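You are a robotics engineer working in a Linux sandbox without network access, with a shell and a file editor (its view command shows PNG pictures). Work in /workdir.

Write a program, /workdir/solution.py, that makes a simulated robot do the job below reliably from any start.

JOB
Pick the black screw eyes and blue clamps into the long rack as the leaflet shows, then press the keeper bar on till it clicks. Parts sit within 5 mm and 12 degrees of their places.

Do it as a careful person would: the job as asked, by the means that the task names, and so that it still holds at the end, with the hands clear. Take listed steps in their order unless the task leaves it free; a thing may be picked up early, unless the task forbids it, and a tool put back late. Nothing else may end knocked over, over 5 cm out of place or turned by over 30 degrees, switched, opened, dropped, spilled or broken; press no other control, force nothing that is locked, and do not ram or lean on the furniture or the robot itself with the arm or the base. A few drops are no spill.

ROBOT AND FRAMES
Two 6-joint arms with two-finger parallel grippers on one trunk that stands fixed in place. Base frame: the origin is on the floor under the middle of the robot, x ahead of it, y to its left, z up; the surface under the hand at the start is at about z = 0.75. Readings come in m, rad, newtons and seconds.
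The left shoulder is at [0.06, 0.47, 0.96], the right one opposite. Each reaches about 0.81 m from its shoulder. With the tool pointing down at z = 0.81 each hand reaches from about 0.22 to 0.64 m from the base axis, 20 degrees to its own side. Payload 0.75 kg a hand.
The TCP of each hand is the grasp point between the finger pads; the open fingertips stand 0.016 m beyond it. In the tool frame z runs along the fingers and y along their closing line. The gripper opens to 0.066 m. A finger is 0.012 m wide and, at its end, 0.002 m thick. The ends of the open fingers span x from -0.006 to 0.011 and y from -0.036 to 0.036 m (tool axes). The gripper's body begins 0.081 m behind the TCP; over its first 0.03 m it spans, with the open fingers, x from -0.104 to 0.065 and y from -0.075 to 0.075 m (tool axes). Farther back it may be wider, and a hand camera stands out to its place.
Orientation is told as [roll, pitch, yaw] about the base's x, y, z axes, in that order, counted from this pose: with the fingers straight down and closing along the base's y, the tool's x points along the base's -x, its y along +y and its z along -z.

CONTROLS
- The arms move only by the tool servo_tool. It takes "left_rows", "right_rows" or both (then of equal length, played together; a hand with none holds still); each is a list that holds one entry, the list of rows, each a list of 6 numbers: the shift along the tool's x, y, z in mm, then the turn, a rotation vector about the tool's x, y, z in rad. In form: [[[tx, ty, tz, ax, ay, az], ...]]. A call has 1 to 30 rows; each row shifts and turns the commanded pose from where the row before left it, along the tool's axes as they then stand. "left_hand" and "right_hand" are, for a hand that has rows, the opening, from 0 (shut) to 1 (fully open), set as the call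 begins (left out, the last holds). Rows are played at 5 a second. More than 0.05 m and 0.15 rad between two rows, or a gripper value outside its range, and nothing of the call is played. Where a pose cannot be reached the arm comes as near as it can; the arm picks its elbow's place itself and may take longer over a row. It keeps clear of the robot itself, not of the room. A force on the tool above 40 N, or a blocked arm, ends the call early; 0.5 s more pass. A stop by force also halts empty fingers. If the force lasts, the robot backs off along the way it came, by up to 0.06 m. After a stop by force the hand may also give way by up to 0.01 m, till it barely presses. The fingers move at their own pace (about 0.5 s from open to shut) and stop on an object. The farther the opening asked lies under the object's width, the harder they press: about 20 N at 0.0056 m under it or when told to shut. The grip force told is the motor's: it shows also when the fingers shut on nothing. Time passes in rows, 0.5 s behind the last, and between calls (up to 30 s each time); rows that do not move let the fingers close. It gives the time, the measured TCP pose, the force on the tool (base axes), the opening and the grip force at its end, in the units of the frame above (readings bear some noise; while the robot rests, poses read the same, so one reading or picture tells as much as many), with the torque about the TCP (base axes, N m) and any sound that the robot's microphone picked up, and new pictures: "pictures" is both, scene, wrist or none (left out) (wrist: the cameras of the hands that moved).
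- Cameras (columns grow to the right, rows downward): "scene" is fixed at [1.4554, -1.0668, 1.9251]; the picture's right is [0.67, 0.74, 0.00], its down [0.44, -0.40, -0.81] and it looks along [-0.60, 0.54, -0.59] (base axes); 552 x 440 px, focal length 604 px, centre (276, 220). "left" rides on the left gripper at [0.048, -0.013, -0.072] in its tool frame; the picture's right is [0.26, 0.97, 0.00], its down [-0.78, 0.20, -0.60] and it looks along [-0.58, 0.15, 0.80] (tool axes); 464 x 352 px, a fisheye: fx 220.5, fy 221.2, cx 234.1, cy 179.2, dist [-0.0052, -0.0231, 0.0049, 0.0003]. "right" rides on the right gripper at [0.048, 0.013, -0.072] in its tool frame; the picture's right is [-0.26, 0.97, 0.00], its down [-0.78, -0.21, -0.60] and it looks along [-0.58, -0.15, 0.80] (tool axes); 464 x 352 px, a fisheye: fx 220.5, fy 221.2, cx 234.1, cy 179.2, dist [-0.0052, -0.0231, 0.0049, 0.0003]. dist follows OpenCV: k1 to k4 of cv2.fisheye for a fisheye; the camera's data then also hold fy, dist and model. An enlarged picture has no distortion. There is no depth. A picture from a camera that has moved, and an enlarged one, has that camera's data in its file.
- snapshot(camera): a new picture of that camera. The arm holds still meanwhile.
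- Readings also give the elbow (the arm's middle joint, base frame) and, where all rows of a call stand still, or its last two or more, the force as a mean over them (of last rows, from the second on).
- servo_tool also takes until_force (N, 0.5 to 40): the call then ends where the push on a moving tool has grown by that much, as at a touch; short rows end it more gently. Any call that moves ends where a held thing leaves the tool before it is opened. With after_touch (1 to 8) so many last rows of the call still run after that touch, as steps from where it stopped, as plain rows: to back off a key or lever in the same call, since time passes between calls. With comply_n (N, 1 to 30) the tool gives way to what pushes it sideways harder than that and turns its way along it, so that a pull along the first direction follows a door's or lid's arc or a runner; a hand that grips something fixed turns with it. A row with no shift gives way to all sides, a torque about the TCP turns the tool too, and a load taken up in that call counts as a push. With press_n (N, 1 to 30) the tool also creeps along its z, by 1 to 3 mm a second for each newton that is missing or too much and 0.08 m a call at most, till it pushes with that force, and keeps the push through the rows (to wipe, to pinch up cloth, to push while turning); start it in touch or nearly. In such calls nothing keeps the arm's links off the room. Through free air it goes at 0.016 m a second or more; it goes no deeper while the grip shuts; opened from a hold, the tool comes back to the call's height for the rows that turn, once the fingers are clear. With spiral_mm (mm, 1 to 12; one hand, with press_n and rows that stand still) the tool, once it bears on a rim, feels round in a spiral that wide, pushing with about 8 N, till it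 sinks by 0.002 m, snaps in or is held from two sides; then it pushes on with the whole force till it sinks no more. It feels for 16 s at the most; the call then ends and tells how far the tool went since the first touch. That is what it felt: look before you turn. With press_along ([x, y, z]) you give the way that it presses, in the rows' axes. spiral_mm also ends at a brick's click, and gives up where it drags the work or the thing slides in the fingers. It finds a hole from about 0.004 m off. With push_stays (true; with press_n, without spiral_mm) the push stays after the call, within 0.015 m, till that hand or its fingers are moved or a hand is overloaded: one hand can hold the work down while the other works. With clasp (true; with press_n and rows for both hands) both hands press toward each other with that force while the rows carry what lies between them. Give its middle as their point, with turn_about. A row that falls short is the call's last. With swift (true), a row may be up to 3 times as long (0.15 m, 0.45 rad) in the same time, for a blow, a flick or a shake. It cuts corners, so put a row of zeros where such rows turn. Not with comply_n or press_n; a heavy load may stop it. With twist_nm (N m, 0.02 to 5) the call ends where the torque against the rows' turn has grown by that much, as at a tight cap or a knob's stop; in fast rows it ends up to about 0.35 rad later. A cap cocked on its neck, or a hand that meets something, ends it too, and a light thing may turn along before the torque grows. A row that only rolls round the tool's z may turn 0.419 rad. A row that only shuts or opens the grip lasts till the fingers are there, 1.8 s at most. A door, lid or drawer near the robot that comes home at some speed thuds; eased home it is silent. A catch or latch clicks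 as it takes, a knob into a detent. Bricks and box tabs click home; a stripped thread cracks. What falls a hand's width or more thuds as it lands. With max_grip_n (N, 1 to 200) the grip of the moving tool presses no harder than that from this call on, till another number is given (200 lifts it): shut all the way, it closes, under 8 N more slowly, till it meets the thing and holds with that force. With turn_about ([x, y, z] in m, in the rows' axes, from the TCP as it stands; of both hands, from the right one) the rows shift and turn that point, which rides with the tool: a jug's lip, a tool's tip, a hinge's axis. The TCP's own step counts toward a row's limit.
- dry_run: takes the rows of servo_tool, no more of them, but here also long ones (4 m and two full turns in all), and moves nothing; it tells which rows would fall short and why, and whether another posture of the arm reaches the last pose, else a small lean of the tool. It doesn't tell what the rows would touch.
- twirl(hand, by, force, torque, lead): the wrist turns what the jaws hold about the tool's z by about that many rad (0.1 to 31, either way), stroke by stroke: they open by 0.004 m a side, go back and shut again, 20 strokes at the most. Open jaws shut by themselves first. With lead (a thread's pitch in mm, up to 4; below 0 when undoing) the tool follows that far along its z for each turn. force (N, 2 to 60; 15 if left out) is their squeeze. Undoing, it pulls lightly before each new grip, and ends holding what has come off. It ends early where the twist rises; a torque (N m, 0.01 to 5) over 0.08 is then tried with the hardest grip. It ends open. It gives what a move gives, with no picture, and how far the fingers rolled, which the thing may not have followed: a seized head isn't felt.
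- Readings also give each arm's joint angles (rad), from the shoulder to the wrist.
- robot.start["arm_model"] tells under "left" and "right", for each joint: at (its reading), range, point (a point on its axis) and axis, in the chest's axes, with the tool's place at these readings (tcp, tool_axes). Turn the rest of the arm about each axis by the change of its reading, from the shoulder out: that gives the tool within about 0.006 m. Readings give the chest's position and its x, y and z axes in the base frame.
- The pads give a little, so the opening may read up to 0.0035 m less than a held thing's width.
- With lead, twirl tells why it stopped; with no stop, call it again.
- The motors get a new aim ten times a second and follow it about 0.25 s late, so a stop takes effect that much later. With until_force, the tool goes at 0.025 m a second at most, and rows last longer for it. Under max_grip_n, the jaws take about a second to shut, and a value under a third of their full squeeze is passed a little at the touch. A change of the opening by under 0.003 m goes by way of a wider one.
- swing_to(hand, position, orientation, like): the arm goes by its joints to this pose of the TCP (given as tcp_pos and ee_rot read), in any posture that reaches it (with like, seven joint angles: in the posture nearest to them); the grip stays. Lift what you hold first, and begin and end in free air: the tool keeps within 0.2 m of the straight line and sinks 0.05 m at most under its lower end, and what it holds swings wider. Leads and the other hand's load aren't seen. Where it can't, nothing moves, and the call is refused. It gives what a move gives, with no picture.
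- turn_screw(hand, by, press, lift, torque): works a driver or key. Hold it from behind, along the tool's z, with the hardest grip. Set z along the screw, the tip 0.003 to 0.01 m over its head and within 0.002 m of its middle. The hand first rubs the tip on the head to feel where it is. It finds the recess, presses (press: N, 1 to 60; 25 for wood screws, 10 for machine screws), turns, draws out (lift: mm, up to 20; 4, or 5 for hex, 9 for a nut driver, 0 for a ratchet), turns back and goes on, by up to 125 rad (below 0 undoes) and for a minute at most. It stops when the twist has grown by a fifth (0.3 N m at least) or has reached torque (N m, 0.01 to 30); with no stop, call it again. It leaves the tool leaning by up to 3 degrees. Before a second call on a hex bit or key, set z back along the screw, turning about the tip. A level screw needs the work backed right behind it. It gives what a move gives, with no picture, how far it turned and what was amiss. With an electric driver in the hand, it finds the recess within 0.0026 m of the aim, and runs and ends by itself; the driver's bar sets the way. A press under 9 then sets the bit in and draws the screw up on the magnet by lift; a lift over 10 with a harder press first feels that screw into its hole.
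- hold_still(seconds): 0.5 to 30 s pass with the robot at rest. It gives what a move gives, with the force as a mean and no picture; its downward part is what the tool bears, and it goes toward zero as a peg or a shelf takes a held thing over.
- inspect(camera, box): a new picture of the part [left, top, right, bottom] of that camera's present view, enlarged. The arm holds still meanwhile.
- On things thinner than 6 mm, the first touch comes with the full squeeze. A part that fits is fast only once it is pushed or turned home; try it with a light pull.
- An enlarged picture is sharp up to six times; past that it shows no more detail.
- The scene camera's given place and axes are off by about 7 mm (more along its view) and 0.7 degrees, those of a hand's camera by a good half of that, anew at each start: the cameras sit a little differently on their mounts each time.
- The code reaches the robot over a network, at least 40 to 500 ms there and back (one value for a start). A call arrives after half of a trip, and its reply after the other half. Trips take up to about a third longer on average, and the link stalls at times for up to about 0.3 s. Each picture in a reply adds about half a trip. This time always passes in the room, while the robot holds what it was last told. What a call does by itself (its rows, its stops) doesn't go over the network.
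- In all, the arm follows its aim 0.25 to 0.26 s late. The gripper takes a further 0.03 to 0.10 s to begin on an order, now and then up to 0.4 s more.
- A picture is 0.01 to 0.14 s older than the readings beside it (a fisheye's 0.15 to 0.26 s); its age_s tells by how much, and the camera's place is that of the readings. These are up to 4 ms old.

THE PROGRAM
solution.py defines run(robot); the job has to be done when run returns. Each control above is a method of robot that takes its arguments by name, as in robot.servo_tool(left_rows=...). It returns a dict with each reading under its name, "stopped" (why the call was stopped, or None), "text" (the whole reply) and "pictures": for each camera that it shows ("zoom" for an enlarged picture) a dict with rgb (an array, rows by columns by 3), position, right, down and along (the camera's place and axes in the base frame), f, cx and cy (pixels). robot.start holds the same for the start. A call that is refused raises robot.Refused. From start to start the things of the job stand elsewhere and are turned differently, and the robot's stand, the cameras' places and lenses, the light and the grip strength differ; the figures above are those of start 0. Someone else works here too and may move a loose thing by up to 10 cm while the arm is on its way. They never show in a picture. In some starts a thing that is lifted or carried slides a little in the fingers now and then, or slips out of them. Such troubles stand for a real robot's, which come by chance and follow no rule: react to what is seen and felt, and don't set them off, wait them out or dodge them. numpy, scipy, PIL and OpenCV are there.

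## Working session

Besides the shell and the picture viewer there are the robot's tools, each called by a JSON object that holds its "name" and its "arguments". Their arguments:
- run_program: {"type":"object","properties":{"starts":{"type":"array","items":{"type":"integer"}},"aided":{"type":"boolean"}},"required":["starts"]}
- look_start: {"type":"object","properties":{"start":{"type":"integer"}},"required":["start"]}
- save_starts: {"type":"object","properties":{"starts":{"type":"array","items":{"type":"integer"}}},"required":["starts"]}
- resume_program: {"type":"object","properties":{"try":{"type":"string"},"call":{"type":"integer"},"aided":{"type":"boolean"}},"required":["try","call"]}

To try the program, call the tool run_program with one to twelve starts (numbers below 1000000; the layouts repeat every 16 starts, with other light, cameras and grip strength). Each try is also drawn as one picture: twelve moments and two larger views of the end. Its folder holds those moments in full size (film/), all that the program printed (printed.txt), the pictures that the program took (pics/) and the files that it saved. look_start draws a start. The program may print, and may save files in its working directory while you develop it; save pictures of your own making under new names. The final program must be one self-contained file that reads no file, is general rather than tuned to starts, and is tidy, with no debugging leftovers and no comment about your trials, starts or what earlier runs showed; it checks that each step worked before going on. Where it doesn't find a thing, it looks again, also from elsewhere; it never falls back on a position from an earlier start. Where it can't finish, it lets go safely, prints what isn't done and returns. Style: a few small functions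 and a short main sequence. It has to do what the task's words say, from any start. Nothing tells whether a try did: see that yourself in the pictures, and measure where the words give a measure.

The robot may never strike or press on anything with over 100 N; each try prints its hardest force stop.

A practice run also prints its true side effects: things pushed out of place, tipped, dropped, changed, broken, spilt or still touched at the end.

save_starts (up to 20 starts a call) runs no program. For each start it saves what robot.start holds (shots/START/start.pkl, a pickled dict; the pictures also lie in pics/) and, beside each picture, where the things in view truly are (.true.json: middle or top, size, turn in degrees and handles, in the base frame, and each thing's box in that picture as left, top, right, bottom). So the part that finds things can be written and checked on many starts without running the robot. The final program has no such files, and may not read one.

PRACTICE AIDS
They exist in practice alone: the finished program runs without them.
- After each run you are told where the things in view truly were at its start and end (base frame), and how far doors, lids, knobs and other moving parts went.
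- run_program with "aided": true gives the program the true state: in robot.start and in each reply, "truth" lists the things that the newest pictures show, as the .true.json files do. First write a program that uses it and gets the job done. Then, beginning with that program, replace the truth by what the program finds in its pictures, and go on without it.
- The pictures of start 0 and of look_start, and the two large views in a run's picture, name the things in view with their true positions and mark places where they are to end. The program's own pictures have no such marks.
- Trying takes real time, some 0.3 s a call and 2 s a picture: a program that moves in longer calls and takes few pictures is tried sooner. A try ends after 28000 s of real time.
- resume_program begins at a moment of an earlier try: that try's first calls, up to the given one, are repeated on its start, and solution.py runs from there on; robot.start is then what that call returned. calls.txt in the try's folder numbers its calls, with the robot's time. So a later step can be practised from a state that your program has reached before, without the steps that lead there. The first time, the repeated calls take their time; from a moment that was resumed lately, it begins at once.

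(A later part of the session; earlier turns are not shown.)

```bash
cd /workdir && ls && wc -l src/*.py && cat src/1_base.py src/2_outlines.py
```

```text
an1.py
an10.py
an11.py
an12.py
an13.py
an14.py
an15.py
an16.py
an17.py
an18.py
an2.py
an3.py
an4.py
an5.py
an6.py
an7.py
an8.py
an9.py
bak
brief.sh
build.py
chk.py
dev.py
e1.py
e10.py
e2.py
e3.py
e4.py
e5.py
e6.py
e7.py
e8.py
e9.py
ed.py
lay.py
mock.py
mont.py
off.py
pics
plot.py
rec.py
rep.py
runs
shots
solution.py
src
start0
tmp
tru.py
vlib.py
xlib.py
   65 src/1_base.py
   93 src/2_outlines.py
  146 src/3_vision.py
  124 src/4_arm.py
   77 src/5_kinds.py
  253 src/6_cell.py
  141 src/7_find.py
  170 src/8_job.py
 1069 total
"""Fill the peg rack: three black screw eyes, three blue clamps, then the keeper bar.

Lengths are in mm and poses are 4 x 4 matrices in the base frame. Things are located by
fitting their outlines to the hand cameras' pictures. The outlines of the rack and of the
fingers in the same pictures correct the arms' readings.
"""
import itertools
from dataclasses import dataclass, field

import cv2
import numpy as np
from numpy.linalg import inv, norm
from scipy.spatial.transform import Rotation

X, Y, Z = range(3)
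TABLE_Z, PAD_Z, RACK_Z, FOAM_Z = 750, 761, 767, 790
FULL_OPENING = 66
RANDOM = np.random.default_rng(0)


class Failed(Exception):
    """A step did not have the effect that it should have had."""


# ---------------------------------------------------------------- poses

def shift(x=0, y=0, z=0):
    place = np.stack(np.broadcast_arrays(x, y, z), -1)
    pose = np.tile(np.eye(4), place.shape[:-1] + (1, 1))
    pose[..., :3, 3] = place
    return pose


def turn(axis, angle):
    i, j = (axis + 1) % 3, (axis + 2) % 3
    pose = np.tile(np.eye(4), np.shape(angle) + (1, 1))
    pose[..., i, i] = pose[..., j, j] = np.cos(angle)
    pose[..., j, i], pose[..., i, j] = np.sin(angle), -np.sin(angle)
    return pose


def twist(step):
    """The pose for a shift and a rotation vector."""
    pose = shift(*step[:3])
    pose[:3, :3] = Rotation.from_rotvec(step[3:]).as_matrix()
    return pose


def untwist(pose):
    return np.concatenate([pose[..., :3, 3], Rotation.from_matrix(pose[..., :3, :3]).as_rotvec()], -1)


def apply(pose, points):
    return np.atleast_2d(points) @ pose[..., :3, :3].swapaxes(-1, -2) + pose[..., None, :3, 3]


def unit(vector):
    return vector / np.maximum(norm(vector, axis=-1, keepdims=True), 1e-9)


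def grid(*ranges):
    return np.array(list(itertools.product(*ranges)), float)


DOWN = turn(Y, np.pi)


# ---------------------------------------------------------------- outlines
# A model is a list of short rods, one to a row: middle, direction, the side on which it can
# be an outline, radius, how strictly it keeps to that side, and colour.

DARK, BLUE, ORANGE, WHITE, YELLOW, LIT = range(6)


def wire(points, radius, colour, side=(0, 0, 0), strict=-1, step=2):
    rows = []
    for a, b in itertools.pairwise(np.array(points, float)):
        count = max(1, round(norm(b - a) / step))
        rows += [np.r_[a + (b - a) * (i + 0.5) / count, unit(b - a), side, radius, strict, colour]
                 for i in range(count)]
    return np.array(rows)


def block(middle, size, radius, colour, step=3):
    half = np.array(size) / 2 - radius
    sides = [(np.roll([0, a, b], axis), np.eye(3)[axis]) for axis in (X, Y, Z) for a, b in grid((-1, 1), (-1, 1))]
    return np.vstack([wire([middle + half * (side - way), middle + half * (side + way)],
                           radius, colour, unit(side), 0.707, step) for side, way in sides])


def rim(points, colour, step=3):
    """The edge of a level face that lies to the left of the line through the points."""
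    return np.vstack([wire([a, b], 0, colour, np.cross(unit(b - a), [0, 0, 1]), 0.3, step)
                      for a, b in itertools.pairwise(np.array(points, float))])


def sheet_of(length, width, colour):
    corners = np.array([(1, 1, 0), (-1, 1, 0), (-1, -1, 0), (1, -1, 0), (1, 1, 0)]) * [length / 2, width / 2, 0]
    return rim(corners, colour, 8)


def wall(length):
    return placed(rim([(-length / 2, -1.55, 3.2), (length / 2, -1.55, 3.2)], LIT), turn(Z, [0, np.pi]))


def arc(radius, z=0, half=180, count=13):
    return apply(turn(Z, np.radians(np.linspace(-half, half, count))), [radius, 0, z])[:, 0]


def placed(model, poses):
    return np.vstack([np.c_[apply(pose, model[:, :3]), model[:, 3:6] @ pose[:3, :3].T,
                            model[:, 6:9] @ pose[:3, :3].T, model[:, 9:]] for pose in poses])


def sleeve(start, end):
    """The blue sleeve of a clamp's lever, rounded at its end."""
    way = np.sign(end - start)
    half = np.array([(start, 0, 4.3 * way), (end - 3 * way, 0, 4.3 * way), (end - 0.9 * way, 0, 3.4 * way),
                     (end, 0, 1.3 * way)])
    return np.vstack([wire([a, b], 1.6, BLUE, np.cross(unit(b - a), [0, 1, 0]), 0, 1.5)
                      for a, b in itertools.pairwise(np.vstack([half, half[::-1] * [1, 1, -1]]))])


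def finger_corners(width, back):
    """The corners of both fingers, so far behind their tips, in the tool frame."""
    tip = np.array([(8.4, 0, 0), (-1.4, 0, 0), (-1.4, 1.4, 0), (8.4, 1.4, 0)]) + [0, width / 2 - 0.2, 15.5]
    corners = tip + back * np.array([(0.28, 0.04, -1), (-0.36, 0.1, -1), (-0.19, 0.3, -1), (0.21, 0.43, -1)])
    return np.array([corners, corners * [1, -1, 1]])


def finger_model(width):
    rows = []
    for tip, root, sign in zip(finger_corners(width, 0), finger_corners(width, 26), (1, -1)):
        for i, side in enumerate([(1, -1, 0.3), (-1, -1, 0.3), (-1, 1, 0.7), (1, 1, 0.7)]):
            rows.append(wire([tip[i], root[i]], 0, DARK, unit(np.multiply(side, [1, sign, 1])), 0.65))
        rows.append(wire(tip[:2], 0, DARK, unit([0, -sign, 1]), 0.7))
        rows.append(wire(tip[2:], 0, DARK, unit([0, sign, 1.4]), 0.7))
    return np.vstack(rows)


PEGS = shift(26, [41, 88, 135], 0)
POCKETS = shift(-16.7, [-21.85, -75.85, -129.85], 0)
BOTH_FACES = turn(X, [0, np.pi])
LEVERS = BOTH_FACES @ shift(y=8.5) @ turn(Z, np.radians(-14.7))

PEG_MODEL = np.vstack([wire([(0, 0, 24), (0, 0, 47)], 3.7, WHITE), rim(arc(16.6, 7, count=25), LIT, 5)])
POCKET_MODEL = np.vstack([placed(wall(48), shift(y=[13.9, -13.9]) @ turn(Z, [-0.263, 0.263])),
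                          placed(wall(36), [shift(-29.5) @ turn(Z, np.pi / 2)])])
RACK_MODEL = np.vstack([block([0, 0, -3], (100, 330, 6), 2, ORANGE),
                        placed(PEG_MODEL, PEGS), placed(POCKET_MODEL, POCKETS)])
EYE_MODEL = np.vstack([wire([(-22, -0.6, 0), *arc(12.85, 0, 124, 28), (-22, 0.6, 0)], 2.75, DARK),
                       wire([(-25, 0, 0), (-62, 0, 0)], 2.55, DARK)])
CLAMP_MODEL = placed(np.vstack([sleeve(-3, -25.3), sleeve(17.5, 24.6)]), LEVERS)
BAR_MODEL = block([0, 0, 0], (125, 18, 16), 0.3, DARK, 2)
PAD_MODEL = sheet_of(220, 560, YELLOW)
FOAM_MODEL = rim([(0, 50, 0), (0, -250, 0)], LIT, 8)
PANEL = shift(-96) @ turn(Y, np.radians(-62)) @ shift(148)
LEAFLET_MODEL = np.vstack([sheet_of(193, 420, WHITE), placed(sheet_of(297, 420, WHITE), [PANEL])])
```

```bash
cd /workdir && cat src/3_vision.py src/4_arm.py
```

```text
# ---------------------------------------------------------------- pictures

def camera_pose(picture):
    pose = shift(*np.multiply(picture["position"], 1000))
    pose[:3, :3] = Rotation.from_matrix(np.c_[picture["right"], picture["down"], picture["along"]]).as_matrix()
    return pose


class View:
    """An enlarged picture with the pose of its camera."""

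    def __init__(self, picture, pose):
        self.rgb = cv2.GaussianBlur(picture["rgb"].astype(np.float32), (0, 0), 0.7)
        self.focal, self.middle = picture["f"], np.array([picture["cx"], picture["cy"]]) - 0.5
        self.pose = pose
        self.clear = np.pad(np.ones(np.subtract(self.rgb.shape[:2], 8), np.float32), 4)

    def project(self, points):
        local = apply(inv(self.pose), points)
        return local[..., :2] / np.maximum(local[..., 2:], 5) * self.focal + self.middle

    def at_height(self, pixels, z):
        rays = np.insert((pixels - self.middle) / self.focal, 2, 1, -1) @ self.pose[:3, :3].T
        return self.pose[:3, 3] + rays * (z - self.pose[Z, 3]) / np.minimum(rays[..., 2:], -0.01)

    def hide(self, points):
        cv2.fillConvexPoly(self.clear, cv2.convexHull(self.project(points).round().astype(np.int32)), 0)


def sample(image, pixels):
    """The image at a table of pixel positions."""
    return cv2.remap(image, pixels.astype(np.float32), None, cv2.INTER_LINEAR)


def outline(model, pose, view):
    """Points, outward normals and colours of the outline that the view should show."""
    across = np.cross(model[:, 3:6], unit(model[:, :3] - apply(inv(pose), view.pose[:3, 3])))
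    rods, across = np.vstack([model, model]), np.vstack([across, -across])
    normals = unit(across)
    points = apply(pose, rods[:, :3] + normals * rods[:, 9:10])
    keep = ((normals * rods[:, 6:9]).sum(1) >= rods[:, 10]) & (norm(across, axis=1) > 0.25)
    keep &= sample(view.clear, view.project(points)[None])[0] > 0.5
    return points[keep], normals[keep] @ pose[:3, :3].T, rods[keep, 11]


def edge_strength(strips, colours):
    """How strongly each strip of pixels steps from its colour to the warm tones of the workplace."""
    red, green, blue = strips.transpose(2, 0, 1)
    warmth = red - blue
    hue = (green - blue) / np.maximum(warmth, 1)
    (red_in, blue_in, warm_in, hue_in), (red_out, blue_out, warm_out, hue_out) = (
        np.roll([red, blue, warmth, hue], by, 2) for by in (2, -3))
    dull = warm_in < 0.5 * warm_out
    orange = (hue_in < 0.48) & (warm_in > 0.4 * red_in)
    fits = np.choose(colours, [dull & (red_in < 0.85 * red_out),
                               dull & (np.minimum(warm_in, np.roll(warm_in, 1, 1)) < 4),
                               orange & (hue_in < hue_out - 0.07) & (red_in > 0.6 * red_out),
                               dull & (blue_in > blue_out),
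                               (hue_in > hue_out + 0.04) & (warm_in > 0.25 * red_in) & (hue_out > 0.42),
                               (abs(hue_in - hue_out) < 0.2) & (warm_in > 0.3 * red_in)])
    level = np.choose(colours, [-warmth, -warmth, 2 * red - 3 * green + 0.6 * blue, -warmth, 250 * hue, red + green])
    return np.roll(level, 1, 1) - np.roll(level, -1, 1), fits & (warm_out > np.maximum(0.25 * red_out, 15))


def find_edges(model, pose, view, reach):
    """For each outline point: how it moves with the pose, how far off its edge is (or nan),
    how much a pixel is there, and what it counts for among the points that cover it."""
    points, normals, colours = outline(model, pose, view)
    if not len(points):
        return np.zeros((0, 9))
    pixels, flat = view.project(points), normals @ view.pose[:3, :2]
    scale = apply(inv(view.pose), points)[:, Z] / view.focal * norm(flat, axis=1)
    span = np.clip(reach / scale, 2.5, 40)[:, None]
    steps = np.arange(-int(span.max()) - 4, int(span.max()) + 5)
    strips = sample(view.rgb, pixels[:, None] + unit(flat)[:, None] * steps[:, None])
    slope, fits = edge_strength(strips, colours.astype(int)[:, None])
    fits &= (abs(steps) <= span) & (slope > 5) & (slope >= np.roll(slope, 1, 1)) & (slope >= np.roll(slope, -1, 1))
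    best = np.maximum((fits * slope * np.exp(-1.5 * (steps / span) ** 2)).argmax(1), 1)
    before, peak, after = (slope[np.arange(len(best)), best + i] for i in (-1, 0, 1))
    offset = steps[best] + 0.5 * (before - after) / np.minimum(before - 2 * peak + after, -1e-6)
    own_normals = normals @ pose[:3, :3]
    _, cell, crowd = np.unique((pixels * scale.mean() // 1.2) @ [1, 1e4], return_inverse=True, return_counts=True)
    return np.c_[own_normals, np.cross(apply(inv(pose), points), own_normals),
                 np.where(fits.any(1), offset * scale, np.nan), scale, 1 / crowd[cell]]


@dataclass
class Fit:
    pose: np.ndarray
    covariance: np.ndarray
    matched: float
    share: float

    def __gt__(self, other):
        return self.matched * self.share ** 0.5 > other.matched * other.share ** 0.5


def fit(model, guess, views, covariance, reach, rough=0.35, nudge=np.zeros(6)):
    """Moves the model from a guessed pose until its outline lies on the edges in the views."""
    pose, prior = guess @ twist(nudge), inv(covariance)
    for reach in np.maximum(np.geomspace(reach, 2.5 * rough, 3 + round(np.sqrt(reach))), 3.5 * rough):
        edges = np.vstack([find_edges(model, pose, view, reach) for view in views])
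        found = edges[np.isfinite(edges[:, 6])]
        motion, offset, noise = found[:, :6], found[:, 6], np.hypot(found[:, 7], rough)
        step = np.zeros(6)
        for tolerance in reach * np.array([1, 0.5, 0.25, 0.2]):
            weight = 1 / (1 + ((offset - motion @ step) / np.maximum(tolerance, noise / 2)) ** 2) / noise ** 2
            information = motion.T * weight @ motion + prior
            step = inv(information) @ (motion.T * weight @ offset - prior @ untwist(inv(guess) @ pose))
        pose = pose @ twist(step)
    matched = found[abs(offset - motion @ step) < noise, 8].sum()
    return Fit(pose, inv(information), matched, matched / max(edges[:, 8].sum(), 1))


def best_fit(model, guesses, *details):
    return max(fit(model, guess, *details) for guess in guesses)


def spread(mm, rad):
    """The covariance of a pose that is uncertain by so much along and about its own axes."""
    return np.diag(np.r_[np.broadcast_to(mm, 3), np.broadcast_to(rad, 3)] ** 2.0)


def colour_mask(view, colour):
    red, green, blue = view.rgb.transpose(2, 0, 1)
    masks = {DARK: (red - blue < np.maximum(0.3 * red, 18)) & (blue < red + 25) & (red < 115),
             BLUE: blue > np.maximum(1.3 * red, red + 14),
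             ORANGE: (red - blue > 0.4 * red + 10) & (green - blue < 0.47 * (red - blue)),
             LIT: red - blue > np.maximum(0.3 * red, 18)}
    return masks[colour] * view.clear


def likely_poses(model, poses, view, count):
    """The poses at which the model best covers its colour in the view, each slid to where it does."""
    mask = cv2.GaussianBlur(colour_mask(view, model[0, 11]), (0, 0), view.focal / norm((poses[0] - view.pose)[:3, 3]))
    slides = grid(range(-27, 28, 3), range(-27, 28, 3), [0])
    moves = view.project(poses[0, :3, 3] + slides) - view.project(poses[0, :3, 3])
    scores = np.zeros((len(poses), len(slides)))
    for score, pose in zip(scores, poses):
        points, normals, _ = outline(model, pose, view)
        if len(points):
            inner, outer = (sample(mask, view.project(points + by * normals) + moves[:, None]) for by in (-1.6, 2.4))
            score += (inner - outer - 0.2).sum(1)
    return [shift(*slides[scores[i].argmax()]) @ poses[i] for i in np.argsort(-scores.max(1))[:count]]


# ---------------------------------------------------------------- arms

UPPER_ARM, FOREARM, HAND = 305.9, 300, 199.7
LOWEST = np.array([-2.9, -1.2, 0.42, -1.5, 0.3, -2.98])
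HIGHEST = np.array([2.9, 1.39, 2.7, 1.5, 2.13, 2.98])
FRICTION_SLACK = np.array([5.3, 13, 6.5, 1.5, 1, 4.5]) / 1000
LEAST_TURN = np.array([1.2, 2.5, 3, 2, 2, 3]) / 1000
DROOP = np.array([0, -14, -3, 0, -4, 0]) / 1000


class Arm:
    def __init__(self, robot, side, errors):
        self.robot, self.side, self.reply = robot, side, robot.start
        self.shoulder = 1000 * np.add(robot.start["chest position"], robot.start["arm_model"][side]["point"][1])
        self.shoulder = self.shoulder.round()
        self.lens = robot.start["pictures"][side]
        self.mount = inv(self.reading) @ camera_pose(self.lens)
        self.command, self.lead = self.angles + DROOP, DROOP
        self.errors = errors
        self.load = self.hold = None  # what the fingers hold, and its pose in the tool frame
        self.source = None  # the tool pose at which they took it
        self.sounds = ""

    @property
    def reading(self):
        roll, pitch, yaw = self.reply[f"{self.side}_ee_rot"]
        place = np.multiply(self.reply[f"{self.side}_tcp_pos"], 1000)
        return shift(*place) @ turn(Z, yaw) @ turn(Y, pitch) @ turn(X, roll) @ DOWN

    @property
    def angles(self):
        return self.inverse(self.reading)

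    @property
    def width(self):
        return 1000 * self.reply[f"{self.side}_gripper_width"]

    def links(self, angles):
        """The poses of the forearm, at the elbow, and of the tool."""
        swing, lean, bend, roll, pitch, spin = np.moveaxis(angles, -1, 0)
        elbow = shift(*self.shoulder) @ turn(Z, swing) @ turn(Y, lean) @ shift(z=UPPER_ARM) @ turn(Y, bend)
        return elbow, elbow @ shift(z=FOREARM) @ turn(Z, roll) @ turn(Y, pitch) @ turn(Z, spin) @ shift(z=HAND)

    def inverse(self, tool):
        wrist = tool[..., :3, 3] - HAND * tool[..., :3, Z] - self.shoulder
        length = norm(wrist, axis=-1)
        swing = np.arctan2(wrist[..., Y], wrist[..., X])
        bend = np.arccos(np.clip((length ** 2 - UPPER_ARM ** 2 - FOREARM ** 2) / (2 * UPPER_ARM * FOREARM), -1, 1))
        lean = np.arccos(wrist[..., Z] / length) - np.arctan2(np.sin(bend), UPPER_ARM / FOREARM + np.cos(bend))
        hand = turn(Y, -lean - bend) @ turn(Z, -swing) @ tool
        return np.stack([swing, lean, bend, np.arctan2(hand[..., Y, Z], hand[..., X, Z]),
                         np.arccos(np.clip(hand[..., Z, Z], -1, 1)), np.arctan2(hand[..., Z, Y], -hand[..., Z, X])], -1)

    def misreading(self, angles):
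        """How far the joints truly stand from their readings: by offset, by sag and by scale."""
        _, lean, bend, roll, pitch, _ = np.moveaxis(angles, -1, 0)
        out, up = np.sin(lean + bend), np.cos(lean + bend)
        elbow = 0.3 * out + 0.08 * (out * np.cos(pitch) + up * np.cos(roll) * np.sin(pitch))
        levers = np.stack([0 * out, elbow + 0.3 * np.sin(lean), elbow, -0.08 * out * np.sin(roll) * np.sin(pitch),
                           0.08 * (up * np.sin(pitch) + out * np.cos(roll) * np.cos(pitch)), 0 * out], -1)
        return self.errors[0] + self.errors[1] * levers + self.errors[2] * (angles - [0, 0.8, 0.8, 0, 1.3, 0])

    def tool_at(self, angles):
        return self.links(angles + self.misreading(angles))[1]

    def camera_at(self, angles):
        return self.tool_at(angles) @ self.mount @ twist(self.errors[3])

    def angles_for(self, tool):
        true = self.inverse(tool)
        return true - self.misreading(true - self.misreading(true))

    def reaches(self, tools, spin_slack=0):
        slack = np.array([0, 0, 0, 0, 0, spin_slack])
        angles = self.angles_for(tools)
        return ((angles > LOWEST - slack) & (angles < HIGHEST + slack)).all(-1)

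    @property
    def tool(self):
        return self.tool_at(self.angles)

    def play(self, rows, opening=None, **options):
        if opening is not None:
            options[f"{self.side}_hand"] = float(np.clip(opening / FULL_OPENING, 0, 1))
        for first in range(0, len(rows), 30):
            self.reply = self.robot.servo_tool(**{f"{self.side}_rows": [rows[first:first + 30].tolist()]}, **options)
            self.sounds += str(self.reply.get("heard") or "")
            if self.reply["stopped"] or "out of reach" in self.reply["text"]:
                self.command, self.lead = self.angles + DROOP, DROOP
                return False
        return True

    def move(self, goal, step=30, **options):
        """Turns the joints to the goal. Each is commanded ahead by what its friction takes up."""
        change = goal - self.angles
        slack = np.sign(change) * (abs(change) > LEAST_TURN) * FRICTION_SLACK
        start, self.command = self.command, goal + self.lead + slack
        for count in itertools.count(1):
            poses = self.links(np.linspace(start, self.command, count + 1))[1]
            rows = untwist(inv(poses[:-1]) @ poses[1:])
            if norm(rows[:, :3], axis=1).max() <= step and norm(rows[:, 3:], axis=1).max() <= 0.13:
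                break
        if not self.play(np.vstack([rows, np.zeros((1, 6))]), **options):
            raise Failed(f"the {self.side} arm was stopped: {self.reply['stopped'] or 'out of reach'}")
        trust = np.clip(0.35 + 2 * abs(change).max(), 0, 0.9)
        self.lead = np.clip(self.lead + trust * (goal - self.angles), -0.05, 0.05)

    def picture(self, points, margin):
        """An enlarged picture of the points and a margin around them, with the fingers masked."""
        camera = self.camera_at(self.angles)
        local = np.vstack(apply(inv(camera) @ shift(*margin * grid((-1, 1), (-1, 1)).T), points))
        flat = local[:, :2] / np.maximum(local[:, 2:], 5)
        corners = np.clip([flat.min(0), flat.max(0)], [-1.3, -1.15], [1.3, 0.7])
        box = unit(corners) * np.arctan(norm(corners, axis=1, keepdims=True)) * self.lens["f"]
        size = self.lens["rgb"].shape[1::-1]
        box = np.clip(box + [self.lens["cx"], self.lens["cy"]], [[0, 0], [40, 40]], [np.subtract(size, 40), size])
        reply = self.robot.inspect(camera=self.side, box=box.round().astype(int).ravel().tolist())
        self.sounds += str(reply.get("heard") or "")
        view = View(reply["pictures"]["zoom"], camera)
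        for finger in np.concatenate([finger_corners(self.width, back) for back in (-1.5, 80)], 1):
            view.hide(apply(self.tool, finger))
        return view
```

```bash
cd /workdir && cat src/5_kinds.py src/6_cell.py
```

```text
# ---------------------------------------------------------------- the parts

FINGERTIP = shift(3.5, 0, 15.5)
BOTH_WAYS = turn(Z, [0, np.pi])
GRIP = np.dtype([("tool", float, (4, 4)), ("shut", float, (4, 4)), ("opening", float), ("cost", float),
                 ("for_seat", bool)])


def grips(places, opening, depths, pitches, rolls, round_bar=False, cost=0, for_seat=True):
    """Tool poses in a part's frame, before and after the fingers have shut and squared the part up."""
    depth, pitch, roll = grid(depths, np.radians(pitches), np.radians(rolls)).T
    square = shift(z=4.9 * abs(np.sin(pitch)) - depth) @ turn(Y, pitch) @ turn(X, np.pi) @ inv(FINGERTIP)
    places = places.reshape(-1, 1, 4, 4)
    table = np.zeros((len(places), len(depth)), GRIP)
    table["tool"] = places @ turn(X, roll) @ square
    table["shut"] = table["tool"] if round_bar else places @ square
    table["opening"], table["for_seat"] = opening, for_seat
    table["cost"] = cost + (depth - depths[0]) ** 2 + 10 * pitch ** 2 + (10 if round_bar else 40) * roll ** 2
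    return table.ravel()


@dataclass(eq=False)
class Kind:
    name: str
    count: int
    model: np.ndarray
    least_edges: int  # so many points of its outline have to be seen
    blob: tuple  # greatest width and least area of its colour, seen from above
    rolls: tuple  # how it may lie, in degrees about its length
    boxes: list  # poses and sizes that enclose it
    grips: np.ndarray
    seats: np.ndarray  # in the rack's frame
    heights: tuple  # over its seat: free of everything, just over what guides it, and inside that
    play: float


@dataclass(eq=False)
class Thing:
    kind: Kind
    pose: np.ndarray
    seated: bool = False

    @property
    def points(self):
        return apply(self.pose, self.kind.model[:, :3])

    @property
    def middle(self):
        return self.points.mean(0)

    @property
    def hulls(self):
        return [apply(self.pose @ pose, grid(*[(-0.5, 0.5)] * 3) * size) for pose, size in self.kind.boxes]


EYE = Kind(
    "black screw eye", 3, EYE_MODEL, least_edges=65, blob=(18, 150), rolls=(0, -40, 40),
    boxes=[(shift(), (31, 31, 5.5)), (shift(-41), (53, 6, 5.5))],
    grips=grips(shift(-35), 14, (2.7, 1.7, 0.7), range(-40, 41, 10), range(-45, 46, 9), round_bar=True),
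    seats=PEGS @ shift(z=10.75), heights=(60, 12, 1), play=2)
CLAMP = Kind(
    "blue clamp", 3, CLAMP_MODEL, least_edges=35, blob=(36, 50), rolls=(0, -21, 21, -42, 42, -65, 65, 90),
    boxes=[(lever, (51, 4, 12)) for lever in LEVERS],
    grips=np.r_[grips(LEVERS @ BOTH_FACES @ shift(-18), 11, (0.5, -1), range(-40, 21, 10), range(-30, 31, 10)),
                grips(LEVERS[:, None] @ turn(X, np.pi / 2) @ BOTH_WAYS, 22, (-10, -12), range(-40, 41, 10),
                      range(-30, 31, 10), for_seat=False)],
    seats=POCKETS @ shift(-0.8, 0, 6), heights=(25, 9, 1), play=1.4)
BAR = Kind(
    "keeper bar", 1, BAR_MODEL, least_edges=75, blob=(42, 1100), rolls=(0,),
    boxes=[(shift(), (125, 18, 16))],
    grips=np.r_[grips(BOTH_WAYS @ shift(8), 27, (4, 2), range(-30, 31, 10), range(-10, 11, 5)),
                grips(BOTH_WAYS[:, None] @ shift([-54, -30, 0, 30, 54]), 24, (3, 0, -3), range(-30, 31, 15),
                      range(-24, 25, 8), cost=1, for_seat=False)],
    seats=PEGS[1] @ shift(z=48) @ turn(Z, np.pi / 2) @ BOTH_WAYS, heights=(30, 15, 6), play=1.8)
KINDS = EYE, CLAMP, BAR


# ---------------------------------------------------------------- what is known of the workplace

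ARM_ERRORS = np.array([[0.025, 0.025, 0.025, 0.04, 0.04, 0.04], [0, 0.03, 0.03, 0.25, 0.25, 0],
                       [0.008, 0.015, 0.015, 0.015, 0.015, 0.003], [4, 4, 4, 0.007, 0.007, 0.007]]).ravel()
DRIFT = np.r_[0.15, 0.15, 0.0007, np.tile(np.pad(np.full(6, 0.0002), (0, 18)), 2)]


class Cell:
    def __init__(self, robot):
        self.state = np.zeros(3 + 2 * len(ARM_ERRORS))  # the rack's x, y and yaw, then each arm's errors
        self.covariance = np.diag(np.r_[0, 0, 0, ARM_ERRORS, ARM_ERRORS] ** 2)
        self.arms = [Arm(robot, side, errors)
                     for side, errors in zip(("left", "right"), self.state[3:].reshape(2, 4, 6))]
        self.things = []
        self.furniture = {"table": (shift(450, 0, TABLE_Z - 100), (900, 2000, 200)),
                          "leaflet": (shift(450, 0, TABLE_Z), (400, 2000, 540))}  # anywhere, until it is seen
        self.setbacks = 0

    @property
    def rack(self):
        return shift(*self.state[:2], RACK_Z) @ turn(Z, self.state[2])

    def doubt_rack(self, mm):
        self.covariance[:3, :3] += np.diag([mm, mm, mm / 200]) ** 2

    def learn(self, arm, view, model, where):
        """Kalman update of the state from a model whose pose, where(), follows from that state."""
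        angles = arm.angles
        expected = inv(where()) @ arm.camera_at(angles)
        nudged = []
        for i in range(len(self.state)):
            self.state[i] += 1e-5
            nudged.append(expected @ inv(arm.camera_at(angles)) @ where())
            self.state[i] -= 1e-5
        slope = untwist(np.array(nudged)).T / 1e-5
        prior = slope @ self.covariance @ slope.T + spread(0.25, 0.001)
        doubt = np.sqrt(prior[:3, :3].trace())
        nudges = [np.zeros(6), *RANDOM.normal(size=(int(doubt), 6)) @ np.linalg.cholesky(prior).T]
        found = max(fit(model, where(), [view], prior, min(2 + 2.5 * doubt, 25), nudge=nudge) for nudge in nudges)
        if found.matched < 25 + 5 * doubt * (model is RACK_MODEL) or found.share < min(0.45 + doubt / 50, 0.62):
            return False
        gain = self.covariance @ slope.T @ inv(prior)
        self.state += gain @ untwist(inv(where()) @ found.pose)
        self.covariance -= gain @ (prior - found.covariance) @ gain.T
        view.pose = arm.camera_at(angles)
        return True

    def look(self, arm, points, margin):
        """A picture of the points and their surroundings. What it shows of the rack is learned from."""
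        view = arm.picture(points, margin)
        clear = view.clear.copy()
        for thing in self.things:
            for hull in thing.hulls:
                view.hide(hull)
        self.covariance += np.diag(DRIFT ** 2)
        view.shows_rack = self.learn(arm, view, RACK_MODEL, lambda: self.rack)
        view.clear = clear
        return view

    def obstacles(self, without):
        rack = [(shift(z=-3), (100, 330, 6)), *((pocket @ shift(z=1), (62, 44, 3)) for pocket in POCKETS)]
        for peg in PEGS:
            rack += [(peg @ shift(z=25), (12, 12, 54)), (peg @ shift(z=4), (32, 32, 8)),
                     (peg @ shift(-56, 0, 7), (6, 18, 14))]
        boxes = [*self.furniture.values(), *((self.rack @ pose, size) for pose, size in rack)]
        return boxes + [(thing.pose @ pose, size) for thing in self.things if thing is not without
                        for pose, size in thing.kind.boxes]

    def things_at(self, spot):
        return [thing for thing in self.things if norm((thing.middle - spot)[:2]) < 16]

    def free_seats(self, thing):
        taken = [other.pose for other in self.things if other.kind is thing.kind and other is not thing]
        seats = self.rack @ thing.kind.seats
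        return seats[[all(norm((pose - seat)[:2, 3]) > 20 for pose in taken) for seat in seats]]

    def is_seat(self, kind, pose):
        errors = untwist(inv(self.rack @ kind.seats) @ pose) * [1, 1, 1.5, 0.8, 0.8, 1]
        return any((norm(errors[:, :3], axis=1) < 3.7) & (norm(errors[:, 3:], axis=1) < 0.11))

    def loose(self, kind):
        return [thing for thing in self.things if thing.kind is kind and not thing.seated]

    def missing(self, kind):
        return kind.count - sum(thing.kind is kind and thing.seated for thing in self.things)


# ---------------------------------------------------------------- planning

BODY = np.vstack([grid((-76, -40, 0, 37), (-47, 0, 47), [-109], [36]), grid((-60, 0), [0], (-150, -195), [42])])
BODY_GUARD = np.array([(4, 22, -21, 54), (4, -22, -21, 54), (-6, 35, -107, 81), (-6, -35, -107, 81)])
TRUNK = (shift(-60, 0, 726), (400, 2000, 200))
LEANS = np.array([twist([0, 0, 0, x, y, 0]) for x, y in grid(*[np.linspace(-0.6, 0.6, 7)] * 2)])
STOPOVER_COST, HIGHEST_COST = 4, 90


def overlap(middles, radii, boxes):
    """The squared depths to which each set of balls sinks into the boxes."""
    total = np.zeros(middles.shape[:-2])
    for pose, size in boxes:
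        x, y, z = np.moveaxis(abs((middles - pose[:3, 3]) @ pose[:3, :3]) - np.divide(size, 2), -1, 0)
        total += np.maximum(radii - np.maximum(np.maximum(x, y), z), 0).max(-1) ** 2
    return total


def intrusion(cell, arm, angles, opening, thing=None, margin=0):
    """How badly the arm, in each of these postures, would meet anything but the thing."""
    balls = [BODY]
    for back in (0, 4, 9, 16, 25, 36, 50, 70):
        corners = finger_corners(opening, back)
        points = np.vstack([*corners, corners[:, 2:].mean(1)])
        balls.append(np.insert(points, 3, 0.08 * back + margin, 1))
    if arm.load and margin:
        balls.append(np.insert(apply(arm.hold, arm.load.kind.model[::6, :3]), 3, 4 + margin, 1))
    balls = np.vstack(balls)
    elbow, tool = arm.links(angles + arm.misreading(angles))
    return (overlap(apply(tool, balls[:, :3]), balls[:, 3], cell.obstacles(thing or arm.load))
            + overlap(apply(elbow, grid([0], [0], range(0, 301, 30))), 38, cell.furniture.values())
            + overlap(apply(arm.links(angles)[1], BODY_GUARD[:, :3]), BODY_GUARD[:, 3], [TRUNK]) / 4)


def effort(cell, arm, tools, reached, opening, thing=None):
    """What each tool pose costs in lean and in closeness to other things; infinite if not reached."""
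    lean = np.arccos(np.clip(-tools[..., Z, Z], -1, 1))
    fine = reached & (lean < 1)
    cost = np.full(fine.shape, np.inf)
    cost[fine] = 10 * lean[fine] ** 2 + 2 * intrusion(cell, arm, arm.angles_for(tools[fine]), opening, thing)
    return cost


def grip_efforts(cell, arm, thing, poses, table, stage):
    """The effort of each grip (columns) on the thing in each of the poses (rows)."""
    cost = np.zeros((len(poses), len(table)))
    spin_slack = 0.2 if stage == "tool" else -0.04
    for opening in np.unique(table["opening"]):
        some = table["opening"] == opening
        tools = poses[:, None] @ table[stage][some]
        reached = arm.reaches(tools, spin_slack) & arm.reaches(shift(z=70) @ tools, spin_slack)
        cost[:, some] = effort(cell, arm, tools, reached, opening, thing)
    return cost


def stopovers(cell, thing):
    """Free places on the pad to set the thing down, and the cost of getting it from there to a seat."""
    kind, (pad, size) = thing.kind, cell.furniture["pad"]

    def resting(poses):
        return shift(z=PAD_Z - (apply(poses, kind.model[:, :3])[..., Z] - kind.model[:, 9]).min(-1)) @ poses

    x, y, yaw = grid(range(-75, 76, 25), range(-240, 241, 30), np.radians(range(0, 360, 30))).T
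    places = resting(shift(pad[X, 3] + x, pad[Y, 3] + y) @ turn(Z, yaw) @ shift(*-kind.model[:, :3].mean(0)))
    points = apply(places, kind.model[::4, :3])
    on_pad = (abs(apply(inv(pad), points)[..., :2]) < np.divide(size[:2], 2) - 10).all((1, 2))
    places = places[on_pad & (overlap(points * [1, 1, 0] + [0, 0, PAD_Z + 15], 14, cell.obstacles(thing)) < 9)]
    table = kind.grips[kind.grips["for_seat"] & (kind.grips["cost"] < 1.6)]
    onward = [table["cost"] + grip_efforts(cell, arm, thing, places, table, "tool")
              + grip_efforts(cell, arm, thing, cell.free_seats(thing), table, "shut").min(0, initial=30)
              for arm in cell.arms]
    rolls = np.radians([roll for roll in kind.rolls if abs(roll) < 45])
    costs = STOPOVER_COST + np.min(onward, (0, 2))[:, None] + 8 * rolls ** 2
    return resting(places[:, None] @ turn(X, rolls)).reshape(-1, 4, 4), costs.reshape(-1, 1)


@dataclass(order=True)
class Plan:
    cost: float
    arm: Arm = field(compare=False)
    grip: np.void = field(compare=False, default=None)
    target: np.ndarray = field(compare=False, default=None)


def plan_with(cell, arm, thing, table):
    """The cheapest way to a seat with one of these grips: straight there, or by way of the pad."""
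    def cheapest(table, targets, extra):
        cost = table["cost"] + extra + grip_efforts(cell, arm, thing, targets, table, "shut")
        if not cost.size:
            return Plan(np.inf, arm)
        target, grip = np.unravel_index(cost.argmin(), cost.shape)
        return Plan(cost.min(), arm, table[grip], targets[target])

    plan = cheapest(table[table["for_seat"]][:120], cell.free_seats(thing), 0)
    if plan.cost > table["cost"][0] + STOPOVER_COST:
        return min(plan, cheapest(table[:10], *stopovers(cell, thing)))
    return plan


def plan_pick(cell, arm, thing):
    table = thing.kind.grips.copy()
    table["cost"] += grip_efforts(cell, arm, thing, thing.pose[None], table, "tool")[0]
    table["cost"] += 2 * cell.setbacks * RANDOM.random(len(table))  # so that a grip that failed gives way to others
    return plan_with(cell, arm, thing, table[np.argsort(table["cost"])])


# ---------------------------------------------------------------- moving

def hazard(cell, arm, routes, opening):
    """What each route, a list of postures, costs in length and in closeness to things."""
    postures = np.linspace(routes[:, :-1], routes[:, 1:], 15, axis=2)
    elbows, tools = arm.links(postures)
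    steps = norm(np.diff(apply(tools, [(0, 0, 0), (-80, 0, -110)]), axis=2), axis=-1).max(-1)
    over_shoulder = np.maximum(130 - norm((apply(elbows, [0, 0, FOREARM]) - arm.shoulder)[..., 0, :2], axis=-1), 0)
    closeness = intrusion(cell, arm, postures, opening, margin=8) + over_shoulder ** 2
    return ((1 + closeness[..., 1:] + closeness[..., :-1]) * steps).sum((1, 2))


def travel(cell, arm, tool, **options):
    """Takes the arm to a tool pose, by a raised detour where the straight way is not free."""
    start, goal = arm.angles, arm.angles_for(tool).clip(LOWEST, HIGHEST)
    opening = max(arm.width, options.get("opening", 0))
    routes = np.tile([start, start, goal, goal], (80, 1, 1))
    stops = [goal]
    if intrusion(cell, arm, np.linspace(start, goal, 31), opening, margin=8).max() > 4:
        detours = RANDOM.normal([0, -0.3, 0, 0, 0.3, 0], [0.15, 0.15, 0.15, 0, 0.1, 0.3], (80, 2, 6))
        routes[:, 1:3] = (routes[:, 1:3] + detours * RANDOM.random((80, 2, 1)) ** 2).clip(LOWEST, HIGHEST)
        stops = routes[hazard(cell, arm, routes, opening).argmin(), 1:]
    for stop in stops:
        arm.move(stop, **options)


def settle(arm, tool, tolerance, tries=6):
    """Repeats a short move until the fingertips are within the tolerance along x, y and z."""
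    goal = np.unwrap([arm.angles, arm.angles_for(tool)], axis=0)[1].clip(LOWEST - 0.03, HIGHEST + 0.02)
    for _ in range(tries):
        arm.move(goal, step=6)
        if norm(((arm.tool - tool) @ FINGERTIP)[:3, 3] / tolerance) < 1:
            return True
    return False


def upright(arm):
    """The attitude of the tool in which its camera looks straight ahead and down."""
    return turn(Z, -0.26 * np.sign(arm.shoulder[Y])) @ DOWN


def park(cell, arm):
    pose = shift(250, 620 if arm.side == "left" else -370, 1120) @ upright(arm)
    if norm((arm.tool - pose)[:3, 3]) > 60:
        travel(cell, arm, pose)


def aim(cell, arm, spot, offset, opening, yaw=0):
    """Parks the other arm and brings the spot to the offset in the tool's frame, as upright as may be."""
    for other in cell.arms:
        if other is not arm:
            park(cell, other)
    yaws = np.linspace(-3, 3, 21)
    tools = shift(*spot) @ LEANS[:, None] @ turn(Z, yaw + yaws) @ upright(arm) @ shift(*np.negative(offset))
    cost = effort(cell, arm, tools, arm.reaches(tools), FULL_OPENING) + 3 * yaws ** 2
    if cost.min() > HIGHEST_COST:
        raise Failed(f"the {arm.side} hand cannot get a view of {np.round(spot)}")
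    travel(cell, arm, tools[np.unravel_index(cost.argmin(), cost.shape)], opening=opening)
```

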